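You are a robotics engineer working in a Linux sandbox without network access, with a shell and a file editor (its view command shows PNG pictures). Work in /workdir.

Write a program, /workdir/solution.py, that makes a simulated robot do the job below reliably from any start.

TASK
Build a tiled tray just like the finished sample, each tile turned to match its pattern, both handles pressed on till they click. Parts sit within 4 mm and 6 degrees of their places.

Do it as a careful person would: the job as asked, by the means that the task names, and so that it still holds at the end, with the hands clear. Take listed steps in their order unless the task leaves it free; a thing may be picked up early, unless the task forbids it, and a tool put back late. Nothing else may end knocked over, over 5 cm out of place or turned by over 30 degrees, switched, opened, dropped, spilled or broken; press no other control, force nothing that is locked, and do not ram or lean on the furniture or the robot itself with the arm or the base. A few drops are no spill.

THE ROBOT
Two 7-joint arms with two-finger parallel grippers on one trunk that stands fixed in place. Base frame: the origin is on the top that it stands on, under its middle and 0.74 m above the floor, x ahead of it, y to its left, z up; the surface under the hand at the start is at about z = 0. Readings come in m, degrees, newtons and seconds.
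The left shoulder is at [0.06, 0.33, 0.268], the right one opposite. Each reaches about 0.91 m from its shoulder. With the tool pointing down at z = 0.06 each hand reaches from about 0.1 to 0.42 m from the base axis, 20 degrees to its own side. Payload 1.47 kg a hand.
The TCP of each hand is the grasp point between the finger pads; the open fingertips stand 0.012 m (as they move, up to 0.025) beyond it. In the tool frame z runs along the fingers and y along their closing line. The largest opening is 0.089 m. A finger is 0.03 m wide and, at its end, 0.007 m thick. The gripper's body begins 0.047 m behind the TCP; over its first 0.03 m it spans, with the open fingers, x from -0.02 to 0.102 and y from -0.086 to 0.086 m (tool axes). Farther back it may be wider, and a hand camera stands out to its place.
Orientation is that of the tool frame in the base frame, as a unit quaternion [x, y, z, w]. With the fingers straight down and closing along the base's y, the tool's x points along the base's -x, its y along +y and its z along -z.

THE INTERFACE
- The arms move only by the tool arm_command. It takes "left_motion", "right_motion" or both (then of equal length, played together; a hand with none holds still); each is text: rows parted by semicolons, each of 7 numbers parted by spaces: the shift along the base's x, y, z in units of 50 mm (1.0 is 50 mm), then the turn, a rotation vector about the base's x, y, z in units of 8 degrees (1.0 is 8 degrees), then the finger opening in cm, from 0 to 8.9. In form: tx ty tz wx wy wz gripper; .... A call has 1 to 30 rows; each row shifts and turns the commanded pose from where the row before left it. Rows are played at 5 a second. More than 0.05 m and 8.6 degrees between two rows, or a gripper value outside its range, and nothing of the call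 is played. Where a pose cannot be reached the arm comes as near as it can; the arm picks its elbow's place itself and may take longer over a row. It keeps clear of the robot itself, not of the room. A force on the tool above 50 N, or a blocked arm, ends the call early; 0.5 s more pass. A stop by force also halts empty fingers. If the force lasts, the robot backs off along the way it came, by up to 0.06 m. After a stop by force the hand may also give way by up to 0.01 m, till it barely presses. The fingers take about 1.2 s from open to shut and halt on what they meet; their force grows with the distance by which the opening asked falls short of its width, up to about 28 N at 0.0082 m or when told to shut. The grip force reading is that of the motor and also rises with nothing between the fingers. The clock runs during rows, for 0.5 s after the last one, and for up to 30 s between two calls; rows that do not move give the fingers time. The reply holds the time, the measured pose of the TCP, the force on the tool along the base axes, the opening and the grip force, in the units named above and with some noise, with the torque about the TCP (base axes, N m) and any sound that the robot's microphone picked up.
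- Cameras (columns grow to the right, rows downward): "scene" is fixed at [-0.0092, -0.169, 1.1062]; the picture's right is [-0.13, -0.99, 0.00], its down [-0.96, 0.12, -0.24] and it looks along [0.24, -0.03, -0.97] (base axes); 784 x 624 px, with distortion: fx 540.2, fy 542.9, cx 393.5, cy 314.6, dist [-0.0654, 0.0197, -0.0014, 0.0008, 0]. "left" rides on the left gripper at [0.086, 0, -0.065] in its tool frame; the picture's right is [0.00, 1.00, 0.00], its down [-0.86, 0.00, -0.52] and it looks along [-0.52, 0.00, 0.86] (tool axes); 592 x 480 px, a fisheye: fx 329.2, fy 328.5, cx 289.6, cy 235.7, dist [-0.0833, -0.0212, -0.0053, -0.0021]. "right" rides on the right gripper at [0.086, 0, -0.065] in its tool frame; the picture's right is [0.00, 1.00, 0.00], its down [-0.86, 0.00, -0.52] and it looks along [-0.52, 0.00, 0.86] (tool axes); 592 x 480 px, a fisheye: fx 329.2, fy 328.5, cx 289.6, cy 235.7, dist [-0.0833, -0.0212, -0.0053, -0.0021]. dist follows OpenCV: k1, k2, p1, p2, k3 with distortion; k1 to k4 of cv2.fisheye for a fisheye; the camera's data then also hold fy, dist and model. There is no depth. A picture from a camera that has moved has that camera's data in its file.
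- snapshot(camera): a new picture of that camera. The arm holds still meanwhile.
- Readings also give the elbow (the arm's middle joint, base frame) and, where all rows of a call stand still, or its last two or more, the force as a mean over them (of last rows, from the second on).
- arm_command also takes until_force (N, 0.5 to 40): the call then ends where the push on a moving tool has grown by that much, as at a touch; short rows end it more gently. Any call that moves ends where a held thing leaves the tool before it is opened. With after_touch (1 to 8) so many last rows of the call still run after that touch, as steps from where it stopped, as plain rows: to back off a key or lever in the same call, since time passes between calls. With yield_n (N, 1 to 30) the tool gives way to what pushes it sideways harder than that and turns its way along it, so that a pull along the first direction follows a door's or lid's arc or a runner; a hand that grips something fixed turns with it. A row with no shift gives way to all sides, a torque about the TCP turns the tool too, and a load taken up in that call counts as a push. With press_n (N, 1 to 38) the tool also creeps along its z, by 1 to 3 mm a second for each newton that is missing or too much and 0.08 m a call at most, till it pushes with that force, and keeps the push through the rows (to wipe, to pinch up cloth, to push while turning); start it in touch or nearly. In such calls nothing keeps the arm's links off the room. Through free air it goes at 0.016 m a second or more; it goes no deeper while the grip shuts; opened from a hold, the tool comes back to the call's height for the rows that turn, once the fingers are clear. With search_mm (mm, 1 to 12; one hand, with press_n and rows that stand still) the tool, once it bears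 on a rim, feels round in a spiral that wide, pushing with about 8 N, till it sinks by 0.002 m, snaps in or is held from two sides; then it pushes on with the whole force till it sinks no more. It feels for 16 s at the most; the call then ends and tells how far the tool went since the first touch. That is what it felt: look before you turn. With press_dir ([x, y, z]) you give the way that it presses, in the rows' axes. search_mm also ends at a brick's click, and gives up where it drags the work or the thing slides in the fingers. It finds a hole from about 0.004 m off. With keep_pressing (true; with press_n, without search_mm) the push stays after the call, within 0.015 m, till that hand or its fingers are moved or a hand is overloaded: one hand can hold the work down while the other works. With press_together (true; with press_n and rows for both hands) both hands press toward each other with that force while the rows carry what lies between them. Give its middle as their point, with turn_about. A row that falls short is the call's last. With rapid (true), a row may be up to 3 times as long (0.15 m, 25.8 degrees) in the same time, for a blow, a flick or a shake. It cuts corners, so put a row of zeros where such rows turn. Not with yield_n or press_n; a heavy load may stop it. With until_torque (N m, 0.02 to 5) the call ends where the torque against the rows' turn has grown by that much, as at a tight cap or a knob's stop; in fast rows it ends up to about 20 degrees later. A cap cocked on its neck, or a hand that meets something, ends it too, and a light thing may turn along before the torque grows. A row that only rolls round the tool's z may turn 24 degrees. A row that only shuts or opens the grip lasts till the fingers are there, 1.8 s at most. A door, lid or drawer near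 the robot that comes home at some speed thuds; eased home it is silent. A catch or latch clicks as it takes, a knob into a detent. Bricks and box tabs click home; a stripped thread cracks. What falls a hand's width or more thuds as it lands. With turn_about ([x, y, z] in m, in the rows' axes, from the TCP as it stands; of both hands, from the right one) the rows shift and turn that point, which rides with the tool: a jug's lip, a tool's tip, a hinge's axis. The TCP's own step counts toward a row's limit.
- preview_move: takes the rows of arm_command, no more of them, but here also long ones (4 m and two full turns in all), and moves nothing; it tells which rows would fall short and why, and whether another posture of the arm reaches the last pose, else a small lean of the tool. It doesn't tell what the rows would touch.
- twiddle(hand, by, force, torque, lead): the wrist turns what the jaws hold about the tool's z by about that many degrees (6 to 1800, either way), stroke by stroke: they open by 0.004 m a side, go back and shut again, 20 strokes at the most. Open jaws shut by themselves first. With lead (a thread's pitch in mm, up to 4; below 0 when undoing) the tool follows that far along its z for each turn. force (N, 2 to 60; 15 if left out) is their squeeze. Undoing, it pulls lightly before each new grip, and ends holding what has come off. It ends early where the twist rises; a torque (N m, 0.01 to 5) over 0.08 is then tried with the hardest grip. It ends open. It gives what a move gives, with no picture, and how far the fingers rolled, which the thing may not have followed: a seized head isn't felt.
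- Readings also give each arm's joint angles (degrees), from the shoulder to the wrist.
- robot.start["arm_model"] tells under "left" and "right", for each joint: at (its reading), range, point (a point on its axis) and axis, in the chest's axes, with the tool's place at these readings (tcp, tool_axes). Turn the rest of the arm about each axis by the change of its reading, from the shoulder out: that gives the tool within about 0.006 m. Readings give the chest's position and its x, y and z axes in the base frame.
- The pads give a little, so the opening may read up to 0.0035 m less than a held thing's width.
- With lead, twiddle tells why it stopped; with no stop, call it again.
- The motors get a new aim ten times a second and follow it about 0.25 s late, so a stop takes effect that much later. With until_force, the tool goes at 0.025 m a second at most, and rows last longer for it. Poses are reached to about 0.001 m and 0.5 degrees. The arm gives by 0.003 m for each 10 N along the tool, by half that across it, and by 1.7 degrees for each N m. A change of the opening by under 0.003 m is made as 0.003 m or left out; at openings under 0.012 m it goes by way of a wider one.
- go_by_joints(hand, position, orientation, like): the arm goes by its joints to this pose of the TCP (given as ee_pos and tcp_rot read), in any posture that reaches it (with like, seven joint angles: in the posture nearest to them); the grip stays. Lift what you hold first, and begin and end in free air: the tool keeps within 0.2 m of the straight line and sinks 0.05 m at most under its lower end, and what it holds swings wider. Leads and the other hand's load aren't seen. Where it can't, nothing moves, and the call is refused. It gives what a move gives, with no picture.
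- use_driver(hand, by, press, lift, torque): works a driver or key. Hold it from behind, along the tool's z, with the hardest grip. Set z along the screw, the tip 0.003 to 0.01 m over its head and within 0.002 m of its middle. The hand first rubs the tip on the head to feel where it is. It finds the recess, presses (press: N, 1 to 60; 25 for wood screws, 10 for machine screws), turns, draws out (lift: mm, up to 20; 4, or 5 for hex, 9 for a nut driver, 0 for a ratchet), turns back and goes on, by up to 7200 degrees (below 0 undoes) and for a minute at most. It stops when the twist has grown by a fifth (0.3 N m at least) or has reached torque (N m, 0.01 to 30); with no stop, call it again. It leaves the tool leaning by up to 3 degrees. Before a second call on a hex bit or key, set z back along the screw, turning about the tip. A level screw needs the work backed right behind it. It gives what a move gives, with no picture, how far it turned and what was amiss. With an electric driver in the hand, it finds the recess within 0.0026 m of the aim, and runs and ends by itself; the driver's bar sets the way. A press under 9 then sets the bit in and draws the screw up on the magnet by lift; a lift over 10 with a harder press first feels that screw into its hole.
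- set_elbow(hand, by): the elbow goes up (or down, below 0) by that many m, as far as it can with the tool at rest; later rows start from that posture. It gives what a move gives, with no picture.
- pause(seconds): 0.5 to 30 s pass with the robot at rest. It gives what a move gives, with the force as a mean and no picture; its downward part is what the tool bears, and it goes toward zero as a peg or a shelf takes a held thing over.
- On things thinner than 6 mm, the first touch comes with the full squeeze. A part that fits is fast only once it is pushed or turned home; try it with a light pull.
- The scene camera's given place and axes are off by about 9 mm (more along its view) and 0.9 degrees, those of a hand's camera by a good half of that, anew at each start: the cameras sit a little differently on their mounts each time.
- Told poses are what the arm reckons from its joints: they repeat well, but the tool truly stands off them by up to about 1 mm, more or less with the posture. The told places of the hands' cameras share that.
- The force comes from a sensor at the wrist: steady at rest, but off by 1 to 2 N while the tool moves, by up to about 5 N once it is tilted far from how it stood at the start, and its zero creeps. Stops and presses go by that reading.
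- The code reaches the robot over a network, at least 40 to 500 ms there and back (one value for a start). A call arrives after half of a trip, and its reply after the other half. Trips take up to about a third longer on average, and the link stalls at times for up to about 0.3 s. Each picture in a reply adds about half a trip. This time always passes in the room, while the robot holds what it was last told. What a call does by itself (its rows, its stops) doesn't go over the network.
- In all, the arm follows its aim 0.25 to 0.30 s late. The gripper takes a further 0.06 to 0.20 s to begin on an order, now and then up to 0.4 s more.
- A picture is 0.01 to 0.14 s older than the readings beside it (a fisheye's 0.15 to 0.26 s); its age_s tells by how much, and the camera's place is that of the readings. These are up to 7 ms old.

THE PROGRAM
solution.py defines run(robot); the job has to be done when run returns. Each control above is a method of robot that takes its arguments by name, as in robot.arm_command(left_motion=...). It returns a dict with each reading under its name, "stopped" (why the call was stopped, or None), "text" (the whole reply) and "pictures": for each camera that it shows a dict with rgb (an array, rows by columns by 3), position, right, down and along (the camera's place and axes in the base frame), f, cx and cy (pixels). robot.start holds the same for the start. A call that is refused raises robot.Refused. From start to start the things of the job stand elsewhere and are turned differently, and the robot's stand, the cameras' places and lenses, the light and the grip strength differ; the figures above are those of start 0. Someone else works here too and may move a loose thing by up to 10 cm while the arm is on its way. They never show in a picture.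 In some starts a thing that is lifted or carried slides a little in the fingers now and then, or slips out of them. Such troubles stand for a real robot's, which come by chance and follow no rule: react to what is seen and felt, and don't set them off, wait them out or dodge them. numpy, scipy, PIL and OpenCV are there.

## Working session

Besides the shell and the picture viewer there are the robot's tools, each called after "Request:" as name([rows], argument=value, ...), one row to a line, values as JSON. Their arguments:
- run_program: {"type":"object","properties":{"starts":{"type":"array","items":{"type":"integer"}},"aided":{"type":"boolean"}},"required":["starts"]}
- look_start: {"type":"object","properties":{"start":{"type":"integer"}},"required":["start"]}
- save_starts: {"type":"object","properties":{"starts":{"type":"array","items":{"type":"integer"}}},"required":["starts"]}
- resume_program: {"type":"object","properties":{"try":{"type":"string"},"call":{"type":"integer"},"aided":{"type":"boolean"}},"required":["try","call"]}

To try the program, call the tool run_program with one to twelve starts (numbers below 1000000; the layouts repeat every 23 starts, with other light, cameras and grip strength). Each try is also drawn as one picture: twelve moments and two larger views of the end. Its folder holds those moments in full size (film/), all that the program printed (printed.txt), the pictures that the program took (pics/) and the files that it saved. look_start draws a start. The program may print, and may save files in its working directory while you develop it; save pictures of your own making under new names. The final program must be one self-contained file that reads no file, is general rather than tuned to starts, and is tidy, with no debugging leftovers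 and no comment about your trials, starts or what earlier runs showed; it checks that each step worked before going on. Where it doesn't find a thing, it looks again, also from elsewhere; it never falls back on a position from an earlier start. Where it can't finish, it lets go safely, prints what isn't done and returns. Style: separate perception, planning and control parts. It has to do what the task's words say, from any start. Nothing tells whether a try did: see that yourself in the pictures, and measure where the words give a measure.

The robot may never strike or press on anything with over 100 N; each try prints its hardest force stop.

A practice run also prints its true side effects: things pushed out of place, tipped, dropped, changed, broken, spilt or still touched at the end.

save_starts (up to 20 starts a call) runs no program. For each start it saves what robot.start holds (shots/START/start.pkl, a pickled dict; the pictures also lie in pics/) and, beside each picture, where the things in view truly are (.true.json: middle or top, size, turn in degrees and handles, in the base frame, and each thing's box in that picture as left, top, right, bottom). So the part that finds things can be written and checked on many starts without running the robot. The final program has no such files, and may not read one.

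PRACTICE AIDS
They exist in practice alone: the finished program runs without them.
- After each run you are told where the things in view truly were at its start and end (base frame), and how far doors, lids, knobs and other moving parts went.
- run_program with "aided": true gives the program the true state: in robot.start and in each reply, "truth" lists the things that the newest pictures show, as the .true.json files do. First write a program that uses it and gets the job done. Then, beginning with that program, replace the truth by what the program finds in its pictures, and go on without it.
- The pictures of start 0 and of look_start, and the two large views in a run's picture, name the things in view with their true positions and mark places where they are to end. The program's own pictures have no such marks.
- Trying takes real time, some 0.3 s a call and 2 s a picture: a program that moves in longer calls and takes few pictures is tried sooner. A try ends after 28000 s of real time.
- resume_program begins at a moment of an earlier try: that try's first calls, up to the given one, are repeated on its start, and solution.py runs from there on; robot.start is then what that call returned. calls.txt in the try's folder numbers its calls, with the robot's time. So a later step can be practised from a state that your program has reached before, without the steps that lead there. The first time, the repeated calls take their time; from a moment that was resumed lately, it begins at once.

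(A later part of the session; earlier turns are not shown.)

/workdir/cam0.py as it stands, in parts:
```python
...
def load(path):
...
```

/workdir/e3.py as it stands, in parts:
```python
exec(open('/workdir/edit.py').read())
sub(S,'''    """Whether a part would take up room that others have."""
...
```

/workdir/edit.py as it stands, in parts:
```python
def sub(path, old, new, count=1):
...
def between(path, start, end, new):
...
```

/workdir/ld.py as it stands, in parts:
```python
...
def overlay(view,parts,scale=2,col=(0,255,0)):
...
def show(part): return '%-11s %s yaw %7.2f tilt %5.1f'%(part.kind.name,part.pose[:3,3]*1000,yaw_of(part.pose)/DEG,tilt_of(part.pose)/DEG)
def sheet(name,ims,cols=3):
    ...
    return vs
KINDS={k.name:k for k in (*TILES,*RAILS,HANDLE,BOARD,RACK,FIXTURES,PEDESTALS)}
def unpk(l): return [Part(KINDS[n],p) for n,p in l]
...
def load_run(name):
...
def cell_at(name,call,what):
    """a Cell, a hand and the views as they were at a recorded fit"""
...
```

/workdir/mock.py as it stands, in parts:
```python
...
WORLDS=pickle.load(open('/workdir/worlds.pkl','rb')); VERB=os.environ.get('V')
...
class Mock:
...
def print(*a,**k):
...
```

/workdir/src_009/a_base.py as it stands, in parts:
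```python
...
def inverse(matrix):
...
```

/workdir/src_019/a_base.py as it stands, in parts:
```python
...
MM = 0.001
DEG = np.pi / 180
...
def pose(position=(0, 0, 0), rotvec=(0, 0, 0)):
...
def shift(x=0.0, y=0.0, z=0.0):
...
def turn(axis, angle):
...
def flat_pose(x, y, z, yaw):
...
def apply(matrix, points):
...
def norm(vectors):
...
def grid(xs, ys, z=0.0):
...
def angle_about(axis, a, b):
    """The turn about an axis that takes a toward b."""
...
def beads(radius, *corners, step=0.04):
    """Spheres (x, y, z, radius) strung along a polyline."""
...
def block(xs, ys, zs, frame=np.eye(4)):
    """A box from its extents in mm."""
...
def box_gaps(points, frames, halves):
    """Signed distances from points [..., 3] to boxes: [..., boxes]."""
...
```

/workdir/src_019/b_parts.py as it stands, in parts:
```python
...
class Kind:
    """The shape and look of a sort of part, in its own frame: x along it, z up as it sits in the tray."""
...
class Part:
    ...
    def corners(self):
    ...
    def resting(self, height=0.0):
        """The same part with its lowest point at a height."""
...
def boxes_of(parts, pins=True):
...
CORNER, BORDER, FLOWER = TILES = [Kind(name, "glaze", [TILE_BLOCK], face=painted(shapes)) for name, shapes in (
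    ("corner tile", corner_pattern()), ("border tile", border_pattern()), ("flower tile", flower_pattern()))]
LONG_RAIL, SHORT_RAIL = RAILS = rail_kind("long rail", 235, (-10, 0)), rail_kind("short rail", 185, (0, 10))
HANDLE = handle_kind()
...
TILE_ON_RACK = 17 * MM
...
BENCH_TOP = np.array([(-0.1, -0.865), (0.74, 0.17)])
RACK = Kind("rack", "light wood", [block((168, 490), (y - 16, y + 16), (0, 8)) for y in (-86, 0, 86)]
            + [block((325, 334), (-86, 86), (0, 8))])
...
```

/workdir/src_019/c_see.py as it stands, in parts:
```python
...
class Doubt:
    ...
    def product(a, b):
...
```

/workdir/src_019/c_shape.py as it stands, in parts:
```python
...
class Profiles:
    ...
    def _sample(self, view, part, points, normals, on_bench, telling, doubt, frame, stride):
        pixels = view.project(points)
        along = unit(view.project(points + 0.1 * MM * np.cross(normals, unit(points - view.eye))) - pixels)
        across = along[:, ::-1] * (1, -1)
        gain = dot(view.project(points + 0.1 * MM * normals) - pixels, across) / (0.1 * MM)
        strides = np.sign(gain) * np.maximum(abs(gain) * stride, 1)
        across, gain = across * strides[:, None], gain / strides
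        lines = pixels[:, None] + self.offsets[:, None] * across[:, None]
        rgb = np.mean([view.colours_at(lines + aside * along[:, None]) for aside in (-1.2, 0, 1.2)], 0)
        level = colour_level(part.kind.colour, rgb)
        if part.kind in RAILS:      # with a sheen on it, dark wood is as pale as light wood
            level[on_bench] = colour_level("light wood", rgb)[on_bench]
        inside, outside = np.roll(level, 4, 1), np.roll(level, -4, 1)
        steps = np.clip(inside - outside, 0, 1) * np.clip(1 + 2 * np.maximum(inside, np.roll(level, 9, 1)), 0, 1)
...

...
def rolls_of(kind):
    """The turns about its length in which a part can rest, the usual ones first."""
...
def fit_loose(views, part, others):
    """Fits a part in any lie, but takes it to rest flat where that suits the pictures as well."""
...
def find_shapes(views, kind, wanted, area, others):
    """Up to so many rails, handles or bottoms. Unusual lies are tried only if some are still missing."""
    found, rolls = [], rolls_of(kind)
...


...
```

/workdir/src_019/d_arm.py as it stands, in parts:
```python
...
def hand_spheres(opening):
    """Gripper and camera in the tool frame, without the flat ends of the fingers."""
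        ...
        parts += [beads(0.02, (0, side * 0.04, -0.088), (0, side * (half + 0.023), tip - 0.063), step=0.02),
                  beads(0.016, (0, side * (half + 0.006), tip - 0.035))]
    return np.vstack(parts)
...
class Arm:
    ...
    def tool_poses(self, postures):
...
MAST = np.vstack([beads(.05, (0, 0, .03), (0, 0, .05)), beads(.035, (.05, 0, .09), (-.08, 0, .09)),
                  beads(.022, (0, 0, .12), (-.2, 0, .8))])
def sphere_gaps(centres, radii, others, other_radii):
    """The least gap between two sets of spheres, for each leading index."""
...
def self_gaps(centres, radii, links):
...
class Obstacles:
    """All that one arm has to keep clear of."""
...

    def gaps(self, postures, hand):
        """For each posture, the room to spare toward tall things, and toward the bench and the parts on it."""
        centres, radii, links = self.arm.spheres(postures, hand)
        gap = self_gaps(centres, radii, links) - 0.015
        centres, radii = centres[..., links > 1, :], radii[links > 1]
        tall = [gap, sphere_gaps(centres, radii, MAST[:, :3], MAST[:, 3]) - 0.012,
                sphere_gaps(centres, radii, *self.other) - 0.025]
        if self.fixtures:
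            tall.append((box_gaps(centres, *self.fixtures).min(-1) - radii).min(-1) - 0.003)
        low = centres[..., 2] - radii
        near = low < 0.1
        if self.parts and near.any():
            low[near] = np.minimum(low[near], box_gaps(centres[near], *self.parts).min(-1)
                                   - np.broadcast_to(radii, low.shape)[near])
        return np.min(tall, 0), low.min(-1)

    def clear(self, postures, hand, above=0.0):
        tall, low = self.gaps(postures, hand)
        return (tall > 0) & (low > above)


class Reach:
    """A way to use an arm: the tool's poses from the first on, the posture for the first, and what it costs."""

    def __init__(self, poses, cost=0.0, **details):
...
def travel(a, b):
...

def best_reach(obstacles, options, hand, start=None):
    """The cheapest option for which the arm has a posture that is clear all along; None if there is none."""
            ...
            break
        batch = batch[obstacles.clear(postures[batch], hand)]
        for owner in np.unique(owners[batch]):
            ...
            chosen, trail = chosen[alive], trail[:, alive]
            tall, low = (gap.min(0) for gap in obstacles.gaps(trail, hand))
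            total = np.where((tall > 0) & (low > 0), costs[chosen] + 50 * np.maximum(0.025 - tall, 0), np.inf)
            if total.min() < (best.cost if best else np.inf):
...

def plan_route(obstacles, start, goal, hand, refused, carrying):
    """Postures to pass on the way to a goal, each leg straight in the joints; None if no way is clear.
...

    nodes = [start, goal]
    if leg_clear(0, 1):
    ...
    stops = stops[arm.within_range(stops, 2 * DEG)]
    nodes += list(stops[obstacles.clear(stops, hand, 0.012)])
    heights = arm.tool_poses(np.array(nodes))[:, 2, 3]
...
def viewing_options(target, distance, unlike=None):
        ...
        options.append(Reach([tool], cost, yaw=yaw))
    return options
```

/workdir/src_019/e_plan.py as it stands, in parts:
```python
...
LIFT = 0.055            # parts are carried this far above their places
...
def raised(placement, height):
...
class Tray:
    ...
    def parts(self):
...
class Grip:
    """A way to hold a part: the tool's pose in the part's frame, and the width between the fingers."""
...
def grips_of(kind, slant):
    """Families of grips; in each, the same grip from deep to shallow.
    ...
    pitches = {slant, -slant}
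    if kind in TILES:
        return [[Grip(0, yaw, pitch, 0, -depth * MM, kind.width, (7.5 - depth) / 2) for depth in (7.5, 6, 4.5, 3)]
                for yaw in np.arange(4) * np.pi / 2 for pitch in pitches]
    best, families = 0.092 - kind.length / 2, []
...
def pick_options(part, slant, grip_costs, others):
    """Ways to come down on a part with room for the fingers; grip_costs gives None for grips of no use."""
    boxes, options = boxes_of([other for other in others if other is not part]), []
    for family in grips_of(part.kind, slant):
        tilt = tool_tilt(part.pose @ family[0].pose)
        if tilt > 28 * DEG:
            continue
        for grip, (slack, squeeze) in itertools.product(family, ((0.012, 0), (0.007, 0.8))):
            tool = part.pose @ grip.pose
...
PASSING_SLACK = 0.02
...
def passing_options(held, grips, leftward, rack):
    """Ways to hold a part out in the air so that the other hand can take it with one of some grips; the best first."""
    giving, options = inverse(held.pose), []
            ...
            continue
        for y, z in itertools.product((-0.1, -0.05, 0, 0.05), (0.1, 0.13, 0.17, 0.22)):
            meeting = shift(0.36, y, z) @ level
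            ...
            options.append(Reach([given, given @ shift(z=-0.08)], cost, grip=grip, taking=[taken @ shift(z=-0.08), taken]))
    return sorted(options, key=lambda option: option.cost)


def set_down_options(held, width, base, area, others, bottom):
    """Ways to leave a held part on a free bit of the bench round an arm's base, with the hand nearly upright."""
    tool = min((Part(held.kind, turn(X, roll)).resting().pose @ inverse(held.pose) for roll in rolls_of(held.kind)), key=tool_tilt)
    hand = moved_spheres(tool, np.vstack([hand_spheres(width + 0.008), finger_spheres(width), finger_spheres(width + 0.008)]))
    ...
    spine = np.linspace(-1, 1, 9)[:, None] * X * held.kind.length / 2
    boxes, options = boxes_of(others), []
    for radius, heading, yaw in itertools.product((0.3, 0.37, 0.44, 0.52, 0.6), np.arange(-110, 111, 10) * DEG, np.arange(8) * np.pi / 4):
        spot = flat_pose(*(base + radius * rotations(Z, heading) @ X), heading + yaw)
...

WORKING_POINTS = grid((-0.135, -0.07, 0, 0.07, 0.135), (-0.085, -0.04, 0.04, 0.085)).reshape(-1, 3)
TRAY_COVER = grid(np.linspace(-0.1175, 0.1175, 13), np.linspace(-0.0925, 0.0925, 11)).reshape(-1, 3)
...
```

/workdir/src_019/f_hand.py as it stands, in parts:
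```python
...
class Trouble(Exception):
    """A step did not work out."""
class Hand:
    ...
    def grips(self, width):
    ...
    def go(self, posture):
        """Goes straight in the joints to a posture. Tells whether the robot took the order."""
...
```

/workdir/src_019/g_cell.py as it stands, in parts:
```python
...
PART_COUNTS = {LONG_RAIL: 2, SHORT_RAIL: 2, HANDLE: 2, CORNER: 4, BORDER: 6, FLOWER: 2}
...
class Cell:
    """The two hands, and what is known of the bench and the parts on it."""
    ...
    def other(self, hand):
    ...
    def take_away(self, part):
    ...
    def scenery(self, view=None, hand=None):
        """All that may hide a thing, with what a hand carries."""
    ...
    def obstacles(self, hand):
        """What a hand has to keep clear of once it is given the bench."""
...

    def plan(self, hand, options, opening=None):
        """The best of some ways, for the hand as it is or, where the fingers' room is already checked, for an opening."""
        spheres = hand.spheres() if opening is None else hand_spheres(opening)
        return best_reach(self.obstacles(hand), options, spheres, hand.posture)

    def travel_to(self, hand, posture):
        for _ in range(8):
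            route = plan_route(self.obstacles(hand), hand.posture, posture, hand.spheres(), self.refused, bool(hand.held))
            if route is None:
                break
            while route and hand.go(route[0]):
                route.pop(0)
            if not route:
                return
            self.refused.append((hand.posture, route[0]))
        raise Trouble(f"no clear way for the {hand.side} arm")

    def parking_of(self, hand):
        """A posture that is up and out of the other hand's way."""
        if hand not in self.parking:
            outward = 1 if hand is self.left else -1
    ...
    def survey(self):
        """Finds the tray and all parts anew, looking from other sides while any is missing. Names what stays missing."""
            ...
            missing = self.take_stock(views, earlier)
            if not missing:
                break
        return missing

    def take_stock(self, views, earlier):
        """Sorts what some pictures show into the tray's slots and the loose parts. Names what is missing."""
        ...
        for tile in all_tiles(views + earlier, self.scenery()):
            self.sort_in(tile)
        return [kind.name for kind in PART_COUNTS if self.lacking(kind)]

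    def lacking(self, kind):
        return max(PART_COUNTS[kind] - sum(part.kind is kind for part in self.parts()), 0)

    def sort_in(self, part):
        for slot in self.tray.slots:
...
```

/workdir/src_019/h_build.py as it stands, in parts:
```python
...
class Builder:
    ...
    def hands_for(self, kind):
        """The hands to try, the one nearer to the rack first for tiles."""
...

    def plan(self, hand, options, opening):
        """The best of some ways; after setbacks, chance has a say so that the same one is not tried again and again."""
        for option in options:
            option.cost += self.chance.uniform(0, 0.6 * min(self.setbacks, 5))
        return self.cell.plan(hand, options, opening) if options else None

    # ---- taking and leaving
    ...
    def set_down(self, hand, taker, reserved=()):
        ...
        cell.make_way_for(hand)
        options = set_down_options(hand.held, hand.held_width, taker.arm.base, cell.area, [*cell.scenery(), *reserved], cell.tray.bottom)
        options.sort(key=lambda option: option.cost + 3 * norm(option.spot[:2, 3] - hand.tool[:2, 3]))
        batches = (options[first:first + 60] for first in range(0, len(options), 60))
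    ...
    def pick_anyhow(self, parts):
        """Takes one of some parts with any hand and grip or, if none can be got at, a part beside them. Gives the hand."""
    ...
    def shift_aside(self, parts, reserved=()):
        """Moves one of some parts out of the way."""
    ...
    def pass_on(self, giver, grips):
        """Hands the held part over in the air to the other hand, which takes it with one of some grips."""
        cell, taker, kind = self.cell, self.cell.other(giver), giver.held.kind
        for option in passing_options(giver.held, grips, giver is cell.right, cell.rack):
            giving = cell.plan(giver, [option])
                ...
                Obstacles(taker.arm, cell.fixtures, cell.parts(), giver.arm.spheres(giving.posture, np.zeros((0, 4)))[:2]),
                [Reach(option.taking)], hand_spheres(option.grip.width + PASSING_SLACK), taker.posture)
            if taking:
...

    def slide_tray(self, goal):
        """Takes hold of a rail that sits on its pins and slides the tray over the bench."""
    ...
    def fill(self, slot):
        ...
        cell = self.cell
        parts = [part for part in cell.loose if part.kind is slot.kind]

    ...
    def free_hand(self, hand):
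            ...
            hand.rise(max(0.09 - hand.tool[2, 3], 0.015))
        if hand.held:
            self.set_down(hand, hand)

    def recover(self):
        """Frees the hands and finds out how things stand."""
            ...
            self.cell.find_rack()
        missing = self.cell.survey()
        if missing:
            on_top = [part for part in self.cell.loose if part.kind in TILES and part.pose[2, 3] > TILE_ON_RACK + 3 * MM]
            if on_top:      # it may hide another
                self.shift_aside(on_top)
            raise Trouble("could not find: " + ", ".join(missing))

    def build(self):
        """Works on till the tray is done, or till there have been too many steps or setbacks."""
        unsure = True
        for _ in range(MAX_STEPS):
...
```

```bash
cd /workdir; cat edit.py; cat mock.py; cat > e4.py <<'EOF'
exec(open('/workdir/edit.py').read())
# --- knuckle
sub(D,'''                  beads(0.016, (0, side * (half + 0.006), tip - 0.035))]''','''                  beads(0.016, (0, side * (half + 0.006), tip - 0.035)),
                  beads(0.012, (0, side * (0.046 + 0.36 * opening), tip - 0.063 - 0.18 * opening))]''')
# --- margins
between(D,'    def gaps(self, postures, hand):','class Reach:','''    def gaps(self, postures, hand):
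        """The room to spare toward the robot itself, toward the fixtures, and toward the bench with its parts: [..., 3]."""
        centres, radii, links = self.arm.spheres(postures, hand)
        own = self_gaps(centres, radii, links) - 0.015
        centres, radii = centres[..., links > 1, :], radii[links > 1]
        own = np.min([own, sphere_gaps(centres, radii, MAST[:, :3], MAST[:, 3]) - 0.012,
                      sphere_gaps(centres, radii, *self.other) - 0.025], 0)
        fixed = (box_gaps(centres, *self.fixtures).min(-1) - radii).min(-1) - 0.003 if self.fixtures else np.ones_like(own)
        low = centres[..., 2] - radii
        near = low < 0.1
        if self.parts and near.any():
            low[near] = np.minimum(low[near], box_gaps(centres[near], *self.parts).min(-1)
                                   - np.broadcast_to(radii, low.shape)[near])
        return np.stack([own, fixed, low.min(-1)], -1)

    def clear(self, postures, hand, margins):
        return (self.gaps(postures, hand) > margins).all(-1)


# Room to keep in free air, in the order of Obstacles.gaps: moves by the joints stray from the way that was planned.
WIDE_MARGINS, NARROW_MARGINS = np.array([(0.007, 0.03, 0.018), (0.007, 0.015, 0.012)])


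''')
sub(D,'def best_reach(obstacles, options, hand, start=None):','def best_reach(obstacles, options, hand, start=None, margins=0.0):')
sub(D,'batch = batch[obstacles.clear(postures[batch], hand)]','batch = batch[obstacles.clear(postures[batch], hand, margins)]')
sub(D,'''            tall, low = (gap.min(0) for gap in obstacles.gaps(trail, hand))
            total = np.where((tall > 0) & (low > 0), costs[chosen] + 50 * np.maximum(0.025 - tall, 0), np.inf)''','''            gaps = obstacles.gaps(trail, hand).min(0)
            total = np.where((gaps > margins).all(-1), costs[chosen] + 50 * np.maximum(0.025 - gaps[:, :2].min(-1), 0), np.inf)''')
between(D,'def plan_route(','    nodes = [start, goal]','''def plan_route(obstacles, start, goal, hand, margins, refused, carrying):
    """Postures to pass on the way to a goal, each leg straight in the joints; None if no way is clear.

    The margins shrink only toward an end that lacks them. Legs like those that the robot has refused are left out.
    A load is kept low, so that it has not far to fall.
    """
    arm = obstacles.arm
    ends = np.array([start, goal])
    at_ends = obstacles.gaps(ends, hand) - 0.003

    def clear(postures):
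        tapered = at_ends + 2 * margins * travel(postures[:, None], ends)[..., None]
        return obstacles.clear(postures, hand, np.minimum(margins, tapered.min(1)))

    @functools.lru_cache(None)
    def leg_clear(i, j):
        if any(travel(nodes[i], a) + travel(nodes[j], b) < 0.45 for a, b in refused):
            return False
        postures = np.linspace(nodes[i], nodes[j], int(travel(nodes[i], nodes[j]) / 0.04) + 4)
        path = arm.tool_poses(postures)[:, :3, 3]
        bulge = norm(path - np.linspace(path[0], path[-1], len(path))).max()
        return bulge < 0.18 and path[:, 2].min() > min(path[0, 2], path[-1, 2]) - 0.035 and clear(postures).all()

''')
sub(D,'nodes += list(stops[obstacles.clear(stops, hand, 0.012)])','nodes += list(stops[clear(stops)])')
between(G,'    def plan(self, hand, options, opening=None):','    def parking_of','''    def plan(self, hand, options, opening=None):
        """The best of some ways: through free air for the hand as it is or, with an opening, up close to the parts."""
        spheres, margins = (hand.spheres(), WIDE_MARGINS) if opening is None else (hand_spheres(opening), 0.0)
        return best_reach(self.obstacles(hand), options, spheres, hand.posture, margins)

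    def travel_to(self, hand, posture):
        for _ in range(8):
            routes = (plan_route(self.obstacles(hand), hand.posture, posture, hand.spheres(), margins, self.refused, bool(hand.held))
                      for margins in (WIDE_MARGINS, NARROW_MARGINS))
            route = next(filter(None, routes), None)
            if route is None:
                break
            while route and hand.go(route[0]):
                route.pop(0)
            if not route:
                return
            self.refused.append((hand.posture, route[0]))
        raise Trouble(f"no clear way for the {hand.side} arm")

''')
# --- hand-over
sub(E,'(0.1, 0.13, 0.17, 0.22)','(0.11, 0.14, 0.17, 0.22)')
sub(E,'''take it with one of some grips; the best first."""''','''take it with one of some grips."""''')
sub(E,'''    return sorted(options, key=lambda option: option.cost)


def set_down''','''    return options


def set_down''')
sub(H,'''    def plan(self, hand, options, opening):
        """The best of some ways; after setbacks, chance has a say so that the same one is not tried again and again."""
        for option in options:
            option.cost += self.chance.uniform(0, 0.6 * min(self.setbacks, 5))
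        return self.cell.plan(hand, options, opening) if options else None
''','''    def ranked(self, options):
        """Some ways, the best first; after setbacks, chance has a say so that the same one is not tried again and again."""
        for option in options:
            option.cost += self.chance.uniform(0, 0.6 * min(self.setbacks, 5))
        return sorted(options, key=lambda option: option.cost)

    def plan(self, hand, options, opening):
        return self.cell.plan(hand, self.ranked(options), opening) if options else None
''')
sub(H,'for option in passing_options(giver.held, grips, giver is cell.right, cell.rack):','for option in self.ranked(passing_options(giver.held, grips, giver is cell.right, cell.rack)):')
sub(H,'hand_spheres(option.grip.width + PASSING_SLACK), taker.posture)','hand_spheres(option.grip.width + PASSING_SLACK), taker.posture, WIDE_MARGINS)')
# --- set down upside down
sub(E,'''    tool = min((Part(held.kind, turn(X, roll)).resting().pose @ inverse(held.pose) for roll in rolls_of(held.kind)), key=tool_tilt)''',
'''    lies = [Part(held.kind, turn(X, roll)).resting() for roll in (*rolls_of(held.kind), np.pi)]
    tool = min((lie.pose @ inverse(held.pose) for lie in lies), key=tool_tilt)''')
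# --- wider opening for bars
sub(E,'''        for grip, (slack, squeeze) in itertools.product(family, ((0.012, 0), (0.007, 0.8))):''','''        for grip, (slack, squeeze) in itertools.product(family, slacks):''')
sub(E,'''    boxes, options = boxes_of([other for other in others if other is not part]), []
''','''    boxes, options = boxes_of([other for other in others if other is not part]), []
    slacks = [(0.026, 0)] * (part.kind is HANDLE) + [(0.012, 0), (0.007, 0.8)]     # a handle may be mistaken for its shadow
''')
# --- upturned tiles
sub(B,'''LONG_RAIL, SHORT_RAIL = RAILS''','''UPTURNED = Kind("upturned tile", "clay", [block((-25, 25), (-25, 25), (-4.5, 4.5))])
LONG_RAIL, SHORT_RAIL = RAILS''')
sub(E,'''    if kind in TILES:
        return [[Grip(0, yaw, pitch, 0, -depth * MM, kind.width, (7.5 - depth) / 2) for depth in (7.5, 6, 4.5, 3)]
                for yaw in np.arange(4) * np.pi / 2 for pitch in pitches]''','''    if kind in (*TILES, UPTURNED):
        top, rolls = kind.corners[:, 2].max(), (0, np.pi) if kind is UPTURNED else (0,)
        return [[Grip(roll, yaw, pitch, 0, top - depth * MM, kind.width, (7.5 - depth) / 2) for depth in (7.5, 6, 4.5, 3)]
                for roll, yaw, pitch in itertools.product(rolls, np.arange(4) * np.pi / 2, pitches)]''')
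EOF
python3 e4.py; grep -n "colour" src/*.py | grep -v "def \|colours\|\"\"\"" | cut -c1-170
```

```text
def sub(path, old, new, count=1):
    s=open(path).read(); assert s.count(old)>=1, (path, old); assert count!=1 or s.count(old)==1, (path, old, s.count(old)); open(path,'w').write(s.replace(old,new))
def between(path, start, end, new):
    s=open(path).read(); i=s.index(start); j=s.index(end,i) if end else len(s); open(path,'w').write(s[:i]+new+s[j:])
A,B,C,S,D,E,F,G,H=['/workdir/src/%s.py'%n for n in 'a_base b_parts c_see c_shape d_arm e_plan f_hand g_cell h_build'.split()]
"""kinematic stand-in: perception is an oracle.  mock.py STARTS"""
exec(open('/workdir/ld.py').read())
import traceback
WORLDS=pickle.load(open('/workdir/worlds.pkl','rb')); VERB=os.environ.get('V')
def note(*a): pass
class Mock:
    class Refused(Exception): pass
    def __init__(s,n):
        s.start=pickle.load(open(f'/workdir/shots/{n}/start.pkl','rb')); s.n=0; s.out=[]; s.high=0
        s.arm={h:Arm(h,s.start['arm_model'][h]) for h in ('left','right')}; s.q={h:np.array(s.start[h+'_joint angles'])*DEG for h in s.arm}
    def reply(s,h,opening=None):
        s.n+=1; T=s.arm[h].tool_poses(s.q[h]); hand=getattr(s.cell,h)
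        r={h+'_ee_pos':T[:3,3],h+'_tcp_rot':Rotation.from_matrix(T[:3,:3]).as_quat(),h+'_joint angles':s.q[h]/DEG,'text':'','stopped':None}
        if hand.held and T[2,3]>s.high: s.high=T[2,3]
        if opening is not None: r[h+'_gripper_width']=hand.held_width if hand.held else .016 if abs(opening-.006)<1e-6 else opening
        return r
    def go_by_joints(s,hand,position,like,orientation): s.q[hand]=np.array(like)*DEG; return s.reply(hand)
    def arm_command(s,**kw):
        h='left' if 'left_motion' in kw else 'right'; arm=s.arm[h]; T=getattr(s.cell,h).aim.copy()
        for row in kw[h+'_motion'].split(';'):
            r=np.array(row.split(),float); p=T[:3,3]+r[:3]*.05; T=pose(rotvec=r[3:6]*8*DEG)@T; T[:3,3]=p
            q=arm.follow(s.q[h][None],T,2)[-1,0]
            if not np.isfinite(q).all() or not arm.within_range(q,4*DEG): s.out.append('RANGE %s %s from %s in %s'%((q/DEG).round(),T[:3,3].round(3),(s.q[h]/DEG).round(),[sys._getframe(i).f_code.co_name for i in (2,3,4)])); break
            s.q[h]=q
        r=s.reply(h,r[6]/100)
        if sys._getframe(2).f_code.co_name=='touch_pins': r['stopped']='touch'
        return r
class V:
    def __init__(s,hand): s.tool=hand.tool
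Hand.look=lambda s:V(s)
fit_loose=lambda v,p,o:(Part(p.kind,p.pose),1.); fit_part=lambda v,p,d,o:(Part(p.kind,p.pose),1.); fit_outlines=lambda *a:(np.eye(4),1.)
bench_colour=lambda v:np.ones(3)
def calibrate(cam,views,c): M.out.append("cal%d"%len(views)); return True
def find_rack(s):
    ps=unpk(s.world); ry=ps[0].pose[1,3]; s.fixtures,s.rack,s.area=[Part(FIXTURES,shift(y=ry))],ps[0],BENCH_TOP+(0,ry); s.loose=[p for p in ps if p.kind in TILES]
def take_stock(s,v,e):
    if s.tray is None:
        ps=unpk(s.world); s.tray=Tray(ps[1]); s.loose=ps[2:]
    if len(v)<8: M.out.append('views%d'%len(v))
    return []
Cell.find_rack,Cell.take_stock=find_rack,take_stock
def wrapm(name,f):
    g=getattr(Builder,name)
    def w(s,*a):
        t=f(s,*a); M.out.append(t)
        if VERB: print(t,flush=True)
        return g(s,*a)
    setattr(Builder,name,w)
wrapm('pick',lambda s,h,r:(r.part.kind.name[0].upper() if h.side=='left' else r.part.kind.name[0])+('/%d'%round(tool_tilt(r.poses[0])/DEG) if tool_tilt(r.poses[0])>2*DEG else ''))
wrapm('set_down',lambda *a:'v'); wrapm('slide_tray',lambda s,g:'SLIDE%s'%((g-s.cell.tray.bottom.pose)[:2,3]*100).round()); wrapm('push_row',lambda *a:'>'); wrapm('press_handle',lambda *a:'P')
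wrapm('pass_on',lambda *a:'<>')
_print=print
def print(*a,**k):
    if a and a[0]=='Setback:':
        M.out.append('!!'+(str(a[1]) if isinstance(a[1],Trouble) else traceback.format_exc())+'!!')
    else: _print(*a,**k)
MAX_SETBACKS=2; Pins.correct=lambda *a:None; Hand.nodding_torque=0.; Hand.heard_click=lambda s:True; wrapm('widen_gap',lambda *a:'W')
def simulate(n,world):
    global M
    M=Mock(n); c=M.cell=Cell(M); c.world=world; t=time.time(); b=Builder(c); b.build()
    print('%2d'%n,'ry %.2f'%c.rack.pose[1,3],' '.join(M.out),'| calls',M.n,'high %.2f'%M.high,'%.0fs'%(time.time()-t),flush=True)
    return c
if __name__=='__main__':
    for n in map(int,sys.argv[1:]): simulate(n,WORLDS[n])
src/b_parts.py:38:    return shapes + [(colour, circle(25.2, 0, radius, 48)) for colour, radius in ((BLUE, 13), (WHITE, 7.8), (RED, 4.1))]
src/b_parts.py:44:    for colour, outline in shapes:
src/b_parts.py:45:        cv2.fillPoly(face, [np.round(((outline[:, ::-1] + 25) * 10 - 0.5) * 16).astype(np.int32)], colour, shift=4)
src/b_parts.py:53:        self.name, self.colour, self.face = name, colour, face
src/c_shape.py:8:    if colour == "black":
src/c_shape.py:10:    return np.minimum((redness - (0.3 if colour == "dark wood" else 0.12)) / 0.16, 2.2)
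src/c_shape.py:30:    keep = view.sees(beside, rest) & view.sees(ground, [part] + [o for o in rest if o.kind.colour == part.kind.colour])
src/c_shape.py:58:        level = colour_level(part.kind.colour, rgb)
src/c_shape.py:60:            level[on_bench] = colour_level("light wood", rgb)[on_bench]
src/c_shape.py:168:    return {"glaze": GOOD_TILE_MATCH, "black": 0.6}.get(kind.colour, 0.7)
src/e_plan.py:62:        return [part for part in self.parts() if "wood" in part.kind.colour]
src/g_cell.py:104:            hand.camera.white = bench_colour([view])
src/g_cell.py:132:                hand.camera.white = bench_colour(views + [self.first_views[hand]])
```

```bash
cd /workdir; cat > e5.py <<'EOF'
exec(open('/workdir/edit.py').read())
sub(B,'Kind("upturned tile", "clay",','Kind("upturned tile", "buff",')
sub(B,'Kind("rack", "light wood",','Kind("rack", "buff",')
sub(S,'''    return np.minimum((redness - (0.3''','''    if colour == "buff":
        yellowness = np.log((rgb[..., 1] + 0.03) / (rgb[..., 2] + 0.03))
        return np.minimum(0.12 - abs(redness - 0.22), 0.5 - yellowness) / 0.12
    return np.minimum((redness - (0.3''')
sub(S,'''        if part.kind in RAILS:      # with a sheen on it, dark wood is as pale as light wood''','''        if part.kind in (*RAILS, UPTURNED):     # with a sheen on it or in shade, either may look like light wood''')
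sub(S,'"""Up to so many rails, handles or bottoms. Unusual','"""Up to so many parts without a pattern. Unusual')
sub(G,'''            self.sort_in(tile)
        return [kind.name for kind in PART_COUNTS if self.lacking(kind)]
''','''            self.sort_in(tile)
        self.loose += find_shapes(views, UPTURNED, sum(map(self.lacking, TILES)), self.area, self.scenery())
        return [kind.name for kind in PART_COUNTS if self.lacking(kind)]

    def loose_of(self, *kinds):
        return [part for part in self.loose if part.kind in kinds]
''')
sub(G,'''            if not missing:
                break
        return missing''','''            if not missing or self.loose_of(UPTURNED):
                break
        return missing''')
sub(H,'parts = [part for part in cell.loose if part.kind is slot.kind]','parts = cell.loose_of(slot.kind)')
sub(H,'''    def slide_tray(self, goal):''','''    def turn_face_up(self, tiles):
        """Takes one of some upturned tiles by its back, has the other hand take it by its face, and sets it down."""
        hand = self.pick_anyhow(tiles)
        if hand.held.kind is UPTURNED:
            self.pass_on(hand, [family[0] for family in grips_of(UPTURNED, 0) if family[0].roll])
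            hand = self.cell.other(hand)
        self.set_down(hand, hand)

    def slide_tray(self, goal):''')
between(H,'''        missing = self.cell.survey()
        if missing:''','''    def build(self):''','''        missing = self.cell.survey()
        on_top = [tile for tile in self.cell.loose_of(*TILES) if tile.pose[2, 3] > TILE_ON_RACK + 3 * MM]
        if self.cell.loose_of(UPTURNED):
            self.turn_face_up(self.cell.loose_of(UPTURNED))
        elif missing and on_top:        # it may hide another
            self.shift_aside(on_top)
        if missing:
            raise Trouble("could not see: " + ", ".join(missing))

''')
EOF
python3 e5.py; sed -i 's/KINDS={k.name:k for k in (\*TILES,/KINDS={k.name:k for k in (UPTURNED,*TILES,/' ld.py; cat t64.py; cat > t86.py <<'EOF'
exec(open('/workdir/ld.py').read())
name='019_start25'; vs,fits=load_run(name)
calls=[c for n,c,f in fits if n=='take_stock']; print(calls)
ims=[]
for call in calls[:8]:
    c,h,views=cell_at(name,call,'take_stock')
    if c.tray is None: continue
    t=time.time(); m=c.take_stock(views,[]); print(call,m,[show(p) for p in c.loose_of(UPTURNED)],'%.0fs'%(time.time()-t),flush=True)
    if c.loose_of(UPTURNED):
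        p=c.loose_of(UPTURNED)[0]; print('   match',fit_loose(views,p,c.scenery())[1],[round(fit_loose([v],p,c.scenery())[1],2) for v in views])
        if len(ims)<4: ims.append(overlay(views[1],[p],1.5))
    else: print('   false?',[show(p) for p in find_shapes(views,UPTURNED,1,c.area,c.scenery())])
sheet('a.jpg',ims,2)
EOF
timeout 560 python3 t86.py
```

```text
exec(open('/workdir/ld.py').read())
# all surveys of a run with the present code
for name in sys.argv[1:]:
    vs,fits=load_run(name); prev=[]
    calls=[c for n,c,f in fits if n=='take_stock']
    for call in calls[:int(os.environ.get("N",99))]:
        c,h,views=cell_at(name,call,'take_stock'); t=time.time()
        before=sum(1 for s in c.tray.slots if s.part) if c.tray else 0
        miss=c.take_stock(views,[])
        odd=[show(p) for p in c.loose if tilt_of(p.pose)>1*DEG and p.kind in TILES or (p.kind in TILES and min(abs(p.pose[2,3]-z) for z in (.009,.017))>.0015) or in_the_way([c.tray.bottom.pose],p,.002)]
        print(name[9:],call,'slots',before,'->',sum(1 for s in c.tray.slots if s.part),'miss',miss,'%.0fs'%(time.time()-t),odd,[round(tilt_of(p.pose)/DEG) for p in c.loose if p.kind not in TILES],flush=True)
    _RC.clear()
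[34, 149, 195, 215, 235, 255, 275, 295, 315, 336, 356, 376, 396, 416, 436, 456, 476, 496, 516, 536, 556, 576, 596, 616, 636, 656, 676, 696, 716, 736, 756, 776]
149 [] [] 30s
   false? []
195 ['corner tile'] ['upturned tile [230.03 106.     4.03] yaw   64.61 tilt   0.0'] 61s
   match 0.9375913499970611 [np.float64(0.95), np.float64(0.91), np.float64(1.0), np.float64(1.0), np.float64(0.85), np.float64(0.92), 0.0, 0.0, 0.0, 0.0]
215 ['corner tile'] ['upturned tile [230.79 105.85   4.19] yaw  153.47 tilt   0.0'] 53s
   match 0.9018067993909674 [np.float64(0.85), np.float64(0.84), np.float64(1.0), 0.0, np.float64(0.92), np.float64(0.81), 0.0, 0.0, 0.0, 0.0]
235 ['corner tile'] ['upturned tile [230.52 105.99   4.09] yaw  154.11 tilt   0.0'] 55s
   match 0.9495335856503797 [np.float64(1.0), np.float64(0.83), np.float64(1.0), 0.0, np.float64(1.0), np.float64(0.87), 0.0, 0.0, 0.0, 0.0]
255 ['corner tile'] ['upturned tile [230.34 105.81   3.97] yaw  153.99 tilt   0.0'] 56s
   match 0.9286552396884875 [np.float64(0.91), 0.0, np.float64(1.0), np.float64(0.99), np.float64(0.93), np.float64(0.89), 0.0, 0.0, 0.0, 0.0]
275 ['corner tile'] ['upturned tile [230.7  105.94   4.08] yaw   64.75 tilt   0.0'] 52s
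   match 0.9163877703365257 [np.float64(0.84), 0.0, np.float64(0.99), np.float64(0.95), np.float64(0.88), np.float64(1.0), 0.0, 0.0, 0.0, 0.0]
295 ['corner tile'] ['upturned tile [230.22 105.75   3.96] yaw  154.13 tilt   0.0'] 86s
   match 0.9131750441712737 [np.float64(0.83), np.float64(0.85), np.float64(1.0), 0.0, np.float64(0.97), np.float64(0.86), 0.0, 0.0, 0.0, 0.0]
```

```bash
cd /workdir; pgrep -af python | head; diff -rq src src_019; grep -n "UPTURNED" src/*.py | cut -c1-150; cat > t87.py <<'EOF'
exec(open('/workdir/ld.py').read())
vs,fits=load_run('019_start25')
p=Part(UPTURNED,flat_pose(.2304,.1059,.0045,64.4*DEG))
sheet('a.jpg',[overlay(vs[c],[p],1.3) for c in (179,181,185,199)],2)
EOF
timeout 200 python3 t87.py
```

```text
Files src/b_parts.py and src_019/b_parts.py differ
Files src/c_shape.py and src_019/c_shape.py differ
Files src/d_arm.py and src_019/d_arm.py differ
Files src/e_plan.py and src_019/e_plan.py differ
Files src/g_cell.py and src_019/g_cell.py differ
Files src/h_build.py and src_019/h_build.py differ
src/b_parts.py:92:UPTURNED = Kind("upturned tile", "buff", [block((-25, 25), (-25, 25), (-4.5, 4.5))])
src/c_shape.py:62:        if part.kind in (*RAILS, UPTURNED):     # with a sheen on it or in shade, either may look like light wood
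src/e_plan.py:102:    if kind in (*TILES, UPTURNED):
src/e_plan.py:103:        top, rolls = kind.corners[:, 2].max(), (0, np.pi) if kind is UPTURNED else (0,)
src/g_cell.py:155:            if not missing or self.loose_of(UPTURNED):
src/g_cell.py:175:        self.loose += find_shapes(views, UPTURNED, sum(map(self.lacking, TILES)), self.area, self.scenery())
src/h_build.py:150:        if hand.held.kind is UPTURNED:
src/h_build.py:151:            self.pass_on(hand, [family[0] for family in grips_of(UPTURNED, 0) if family[0].roll])
src/h_build.py:486:        if self.cell.loose_of(UPTURNED):
src/h_build.py:487:            self.turn_face_up(self.cell.loose_of(UPTURNED))
```

View /workdir/view/a.jpg

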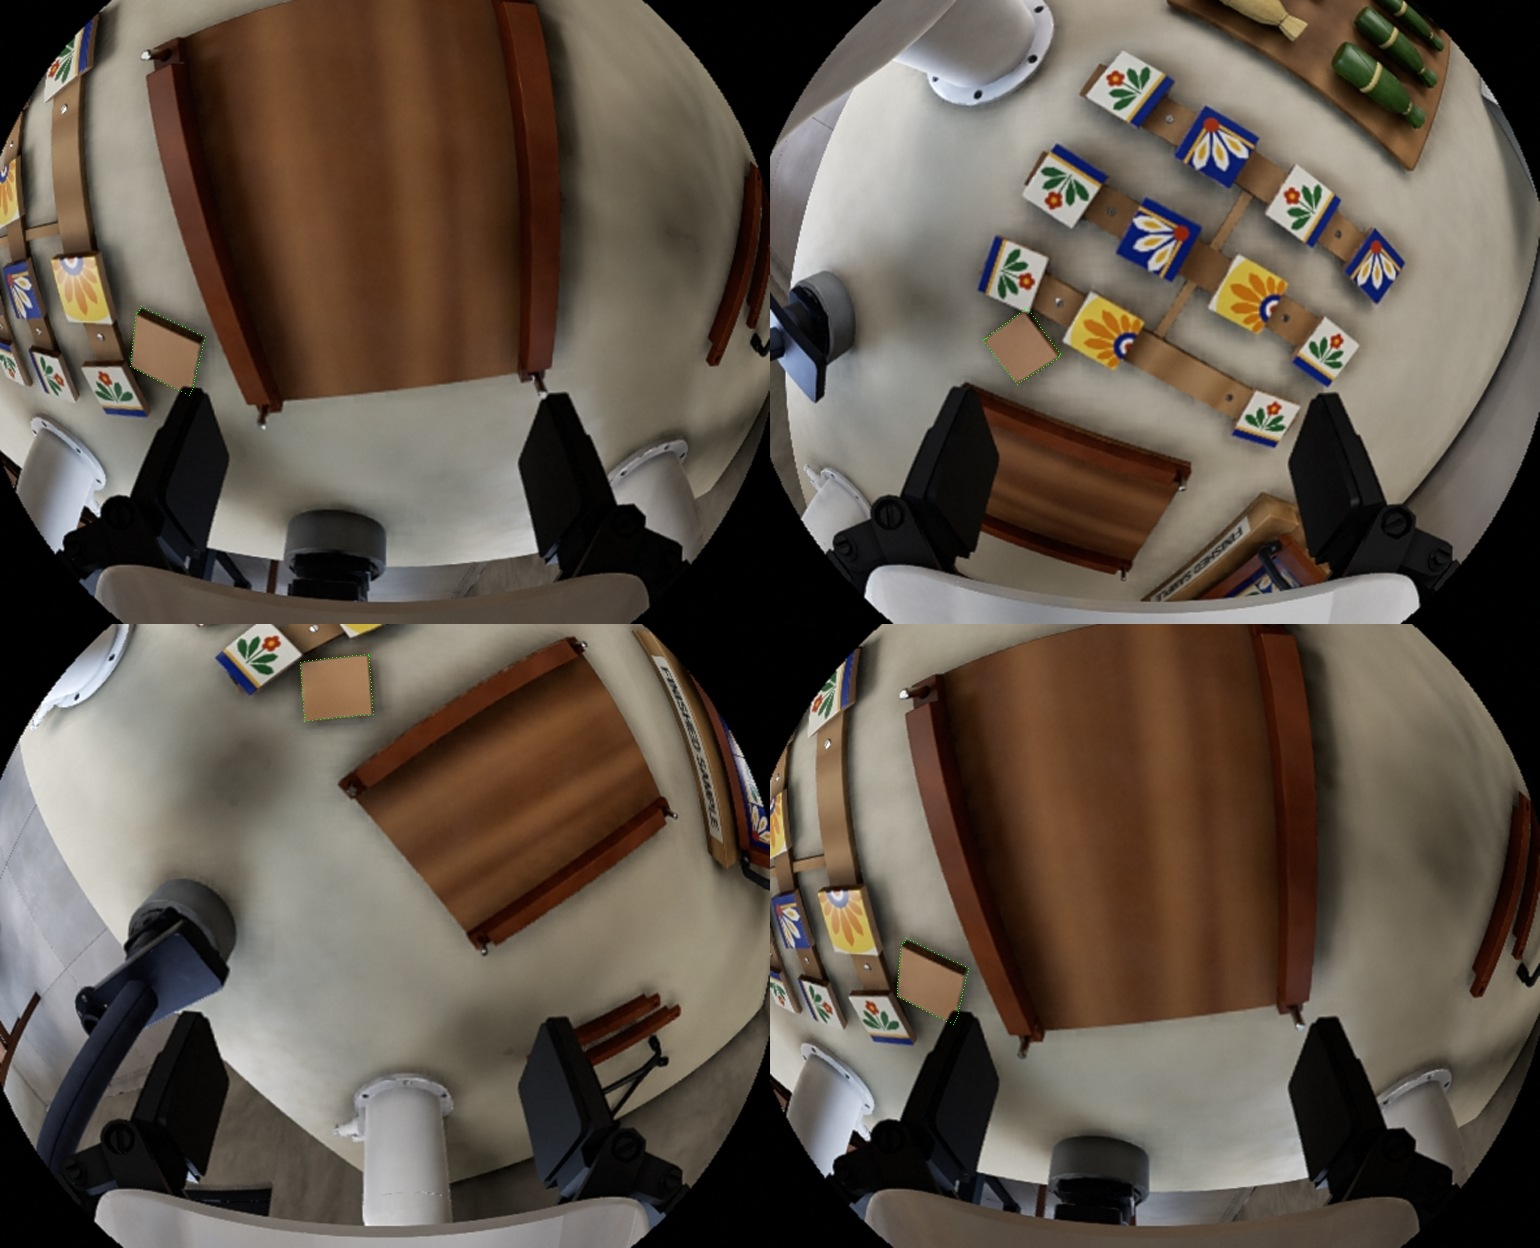

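```bash
cd /workdir; cat > mockflip.py <<'EOF'
src=open('/workdir/mock.py').read().replace("if __name__=='__main__':","if False:")
exec(src)
for n in map(int,sys.argv[1:]):
    M=Mock(n); c=M.cell=Cell(M); c.world=WORLDS[n]; t=time.time(); b=Builder(c); b.recover()
    for k in (0,5):
        tile=c.loose_of(*TILES)[k]; c.take_away(tile); up=Part(UPTURNED,tile.pose@shift(z=-.0045)); c.loose.append(up)
        try: b.turn_face_up([up]); M.out.append(show(c.loose[-1]))
        except Trouble as e: M.out.append('!!%s'%e); break
    print(n,'ry %.2f'%c.rack.pose[1,3],' '.join(M.out),'high %.2f'%M.high,'%.0fs'%(time.time()-t),flush=True)
EOF
(timeout 560 python3 mock.py 0 1 2 3 4 5 6 7 8 9 10 11 > o1.txt 2>&1 &); timeout 560 python3 mockflip.py 0 1 2 3 5 7 9 12 17 19 | cut -c1-260; cat o1.txt | cut -c1-260
```

```text
0 ry -0.05 cal7 u <> v upturned tile [579.62  30.     3.5 ] yaw  150.00 tilt 180.0 u <> v !!no free place for a upturned tile high 0.16 5s
1 ry 0.25 cal7 u <> v upturned tile [572.1 239.7   3.5] yaw   80.00 tilt 180.0 U cal7 <> v upturned tile [ 580.  -330.     3.5] yaw  180.00 tilt 180.0 high 0.28 6s
2 ry 0.24 cal7 u <> v upturned tile [572.1 239.7   3.5] yaw   80.00 tilt 180.0 U cal7 <> v upturned tile [ 572.1 -420.3    3.5] yaw  170.00 tilt 180.0 high 0.28 8s
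3 ry 0.25 cal7 U cal7 <> v upturned tile [ 548.64 -507.85    3.5 ] yaw -155.00 tilt 180.0 u/14 <> v upturned tile [572.1 239.7   3.5] yaw   80.00 tilt 180.0 high 0.14 7s
5 ry 0.05 cal7 u <> v upturned tile [623.82 124.79   3.5 ] yaw  -20.00 tilt 180.0 u <> v upturned tile [579.62  30.     3.5 ] yaw  150.00 tilt 180.0 high 0.22 6s
7 ry 0.35 cal7 U cal7 <> v upturned tile [ 493.32 -406.41    3.5 ] yaw   35.00 tilt 180.0 U <> v upturned tile [ 572.1 -239.7    3.5] yaw  100.00 tilt 180.0 high 0.21 9s
9 ry 0.25 cal7 U cal7 <> v upturned tile [ 623.82 -535.21    3.5 ] yaw  -20.00 tilt 180.0 U/14 <> v upturned tile [ 650.88 -434.19    3.5 ] yaw  170.00 tilt 180.0 high 0.18 6s
12 ry 0.26 cal7 U cal7 <> v upturned tile [ 580.  -330.     3.5] yaw -180.00 tilt 180.0 U <> v upturned tile [ 650.88 -434.19    3.5 ] yaw -100.00 tilt 180.0 high 0.31 5s
17 ry 0.05 cal7 u <> v upturned tile [623.82 124.79   3.5 ] yaw  -20.00 tilt 180.0 u <> v upturned tile [579.62  30.     3.5 ] yaw  -30.00 tilt 180.0 high 0.22 6s
19 ry 0.25 cal7 u <> v upturned tile [572.1 239.7   3.5] yaw   80.00 tilt 180.0 u <> v upturned tile [580.  330.    3.5] yaw  180.00 tilt 180.0 high 0.18 5s
 0 ry -0.05 cal7 l l/14 c b b c c b b c b f f b > > > s > > > s h h <> <> P P | calls 402 high 0.26 38s
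```

```bash
cd /workdir; cat > e6.py <<'EOF'
exec(open('/workdir/edit.py').read())
between(E,'''    for radius, heading, yaw in itertools.product((0.3, 0.37''','''WORKING_POINTS''','''    for place in grid(*(np.arange(low, high, 0.045) for low, high in area.T)).reshape(-1, 3):
        radius, heading = norm(place - base), angle_about(Z, X, place - base)
        for yaw in np.arange(8 if 0.27 < radius < 0.75 else 0) * np.pi / 4:
            spot = flat_pose(*place, heading + yaw)
            points = apply(spot, spine)
            room = min(box_gaps(points, *boxes).min(), (points[:, :2] - area[0]).min(), (area[1] - points[:, :2]).min())
            if room > held.kind.width / 2 + 0.035:
                cost = 3 * abs(radius - 0.38) + 20 * max(0.09 - room, 0) + 20 * max(0.12 - box_gaps(points, *tray_box).min(), 0)
                options.append(Reach([raised(spot @ tool, LIFT), spot @ tool], cost, spot=spot))
    return options


''')
sub(E,'    boxes, options = boxes_of(others), []\n    for place','    boxes, tray_box, options = boxes_of(others), boxes_of([bottom]), []\n    for place')
sub(H,'''        options = set_down_options(hand.held, hand.held_width, taker.arm.base, cell.area, [*cell.scenery(), *reserved], cell.tray.bottom)
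''','''        options = set_down_options(hand.held, hand.held_width, taker.arm.base, cell.area, [*cell.scenery(), *reserved], cell.tray.bottom)
''')
sub(H,'''            hand = self.cell.other(hand)
        self.set_down(hand, hand)
''','''            hand = self.cell.other(hand)
        self.set_down(hand, self.hands_for(CORNER)[0])
''')
sub(H,'''        if hand.held:
            self.set_down(hand, hand)''','''        if hand.held:
            self.set_down(hand, self.hands_for(hand.held.kind)[0])''')
EOF
python3 e6.py; python3 - <<'EOF'
import pickle
W=pickle.load(open('/workdir/worlds.pkl','rb'))
print({n:round(W[n][0][1][1,3],2) for n in (W if isinstance(W,dict) else range(len(W)))})
EOF
timeout 500 python3 mockflip.py 0 1 3 4 6 7 8 10 14 | cut -c1-260; cat o1.txt | cut -c1-260
```

```text
{14: np.float64(0.05), 20: np.float64(-0.16), 22: np.float64(-0.06), 9: np.float64(0.25), 0: np.float64(-0.05), 6: np.float64(-0.05), 7: np.float64(0.35), 8: np.float64(0.25), 10: np.float64(-0.15), 13: np.float64(0.05), 16: np.float64(0.25), 19: np.float64(0.25), 21: np.float64(0.35), 1: np.float64(0.25), 11: np.float64(0.35), 12: np.float64(0.26), 2: np.float64(0.24), 3: np.float64(0.25), 4: np.float64(0.31), 5: np.float64(0.05), 15: np.float64(0.25), 17: np.float64(0.05), 18: np.float64(-0.06)}
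0 ry -0.05 cal7 u <> v upturned tile [575.   -17.83   3.5 ] yaw   76.22 tilt 180.0 u <> v upturned tile [ 395.   -242.83    3.5 ] yaw   14.58 tilt 180.0 high 0.16 6s
1 ry 0.25 cal7 u <> v upturned tile [620.  280.8   3.5] yaw   -5.02 tilt 180.0 U cal7 <> v upturned tile [170.   55.8   3.5] yaw -158.14 tilt 180.0 high 0.28 5s
3 ry 0.25 cal7 U cal7 <> v upturned tile [440.   -77.29   3.5 ] yaw  -91.99 tilt 180.0 u/14 <> v upturned tile [575.   282.71   3.5 ] yaw   84.75 tilt 180.0 high 0.14 5s
4 ry 0.31 cal7 U cal7 <> v upturned tile [  80.   -109.55    3.5 ] yaw   47.61 tilt 180.0 u <> v upturned tile [575.   340.45   3.5 ] yaw   91.16 tilt 180.0 high 0.33 5s
6 ry -0.05 cal7 u <> v upturned tile [620.   -16.67   3.5 ] yaw  119.23 tilt 180.0 u <> v upturned tile [ 575.   -106.67    3.5 ] yaw  158.44 tilt 180.0 high 0.18 5s
7 ry 0.35 cal7 U cal7 <> v upturned tile [ 530.   -200.67    3.5 ] yaw   -3.47 tilt 180.0 U <> v upturned tile [  80.   -110.67    3.5 ] yaw -132.40 tilt 180.0 high 0.21 6s
8 ry 0.25 cal7 u <> v upturned tile [575.  282.5   3.5] yaw   84.73 tilt 180.0 u <> v upturned tile [575.  192.5   3.5] yaw  165.05 tilt 180.0 high 0.21 5s
10 ry -0.15 cal7 u <> v upturned tile [ 575.  -116.5    3.5] yaw   67.52 tilt 180.0 u <> v !!no free place for a upturned tile high 0.22 6s
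14 ry 0.05 cal7 u <> v upturned tile [575.    38.56   3.5 ] yaw  -99.41 tilt 180.0 u <> v upturned tile [575.   128.56   3.5 ] yaw  176.68 tilt 180.0 high 0.22 6s
 0 ry -0.05 cal7 l l/14 c b b c c b b c b f f b > > > s > > > s h h <> <> P P | calls 402 high 0.26 38s
 1 ry 0.25 cal7 l SLIDE[-4.  2.] l C cal7 B B C C B B C B/14 F F B/14 v B/14 > > > s > > > s h/3 <> <> h/3 <> <> P P | calls 438 high 0.20 43s
 2 ry 0.24 cal7 l SLIDE[-3.  3.] l C cal7 B B C C B B C B/14 F F B/14 v B > > > s > > > s h h/3 <> <> P P | calls 422 high 0.23 35s
```

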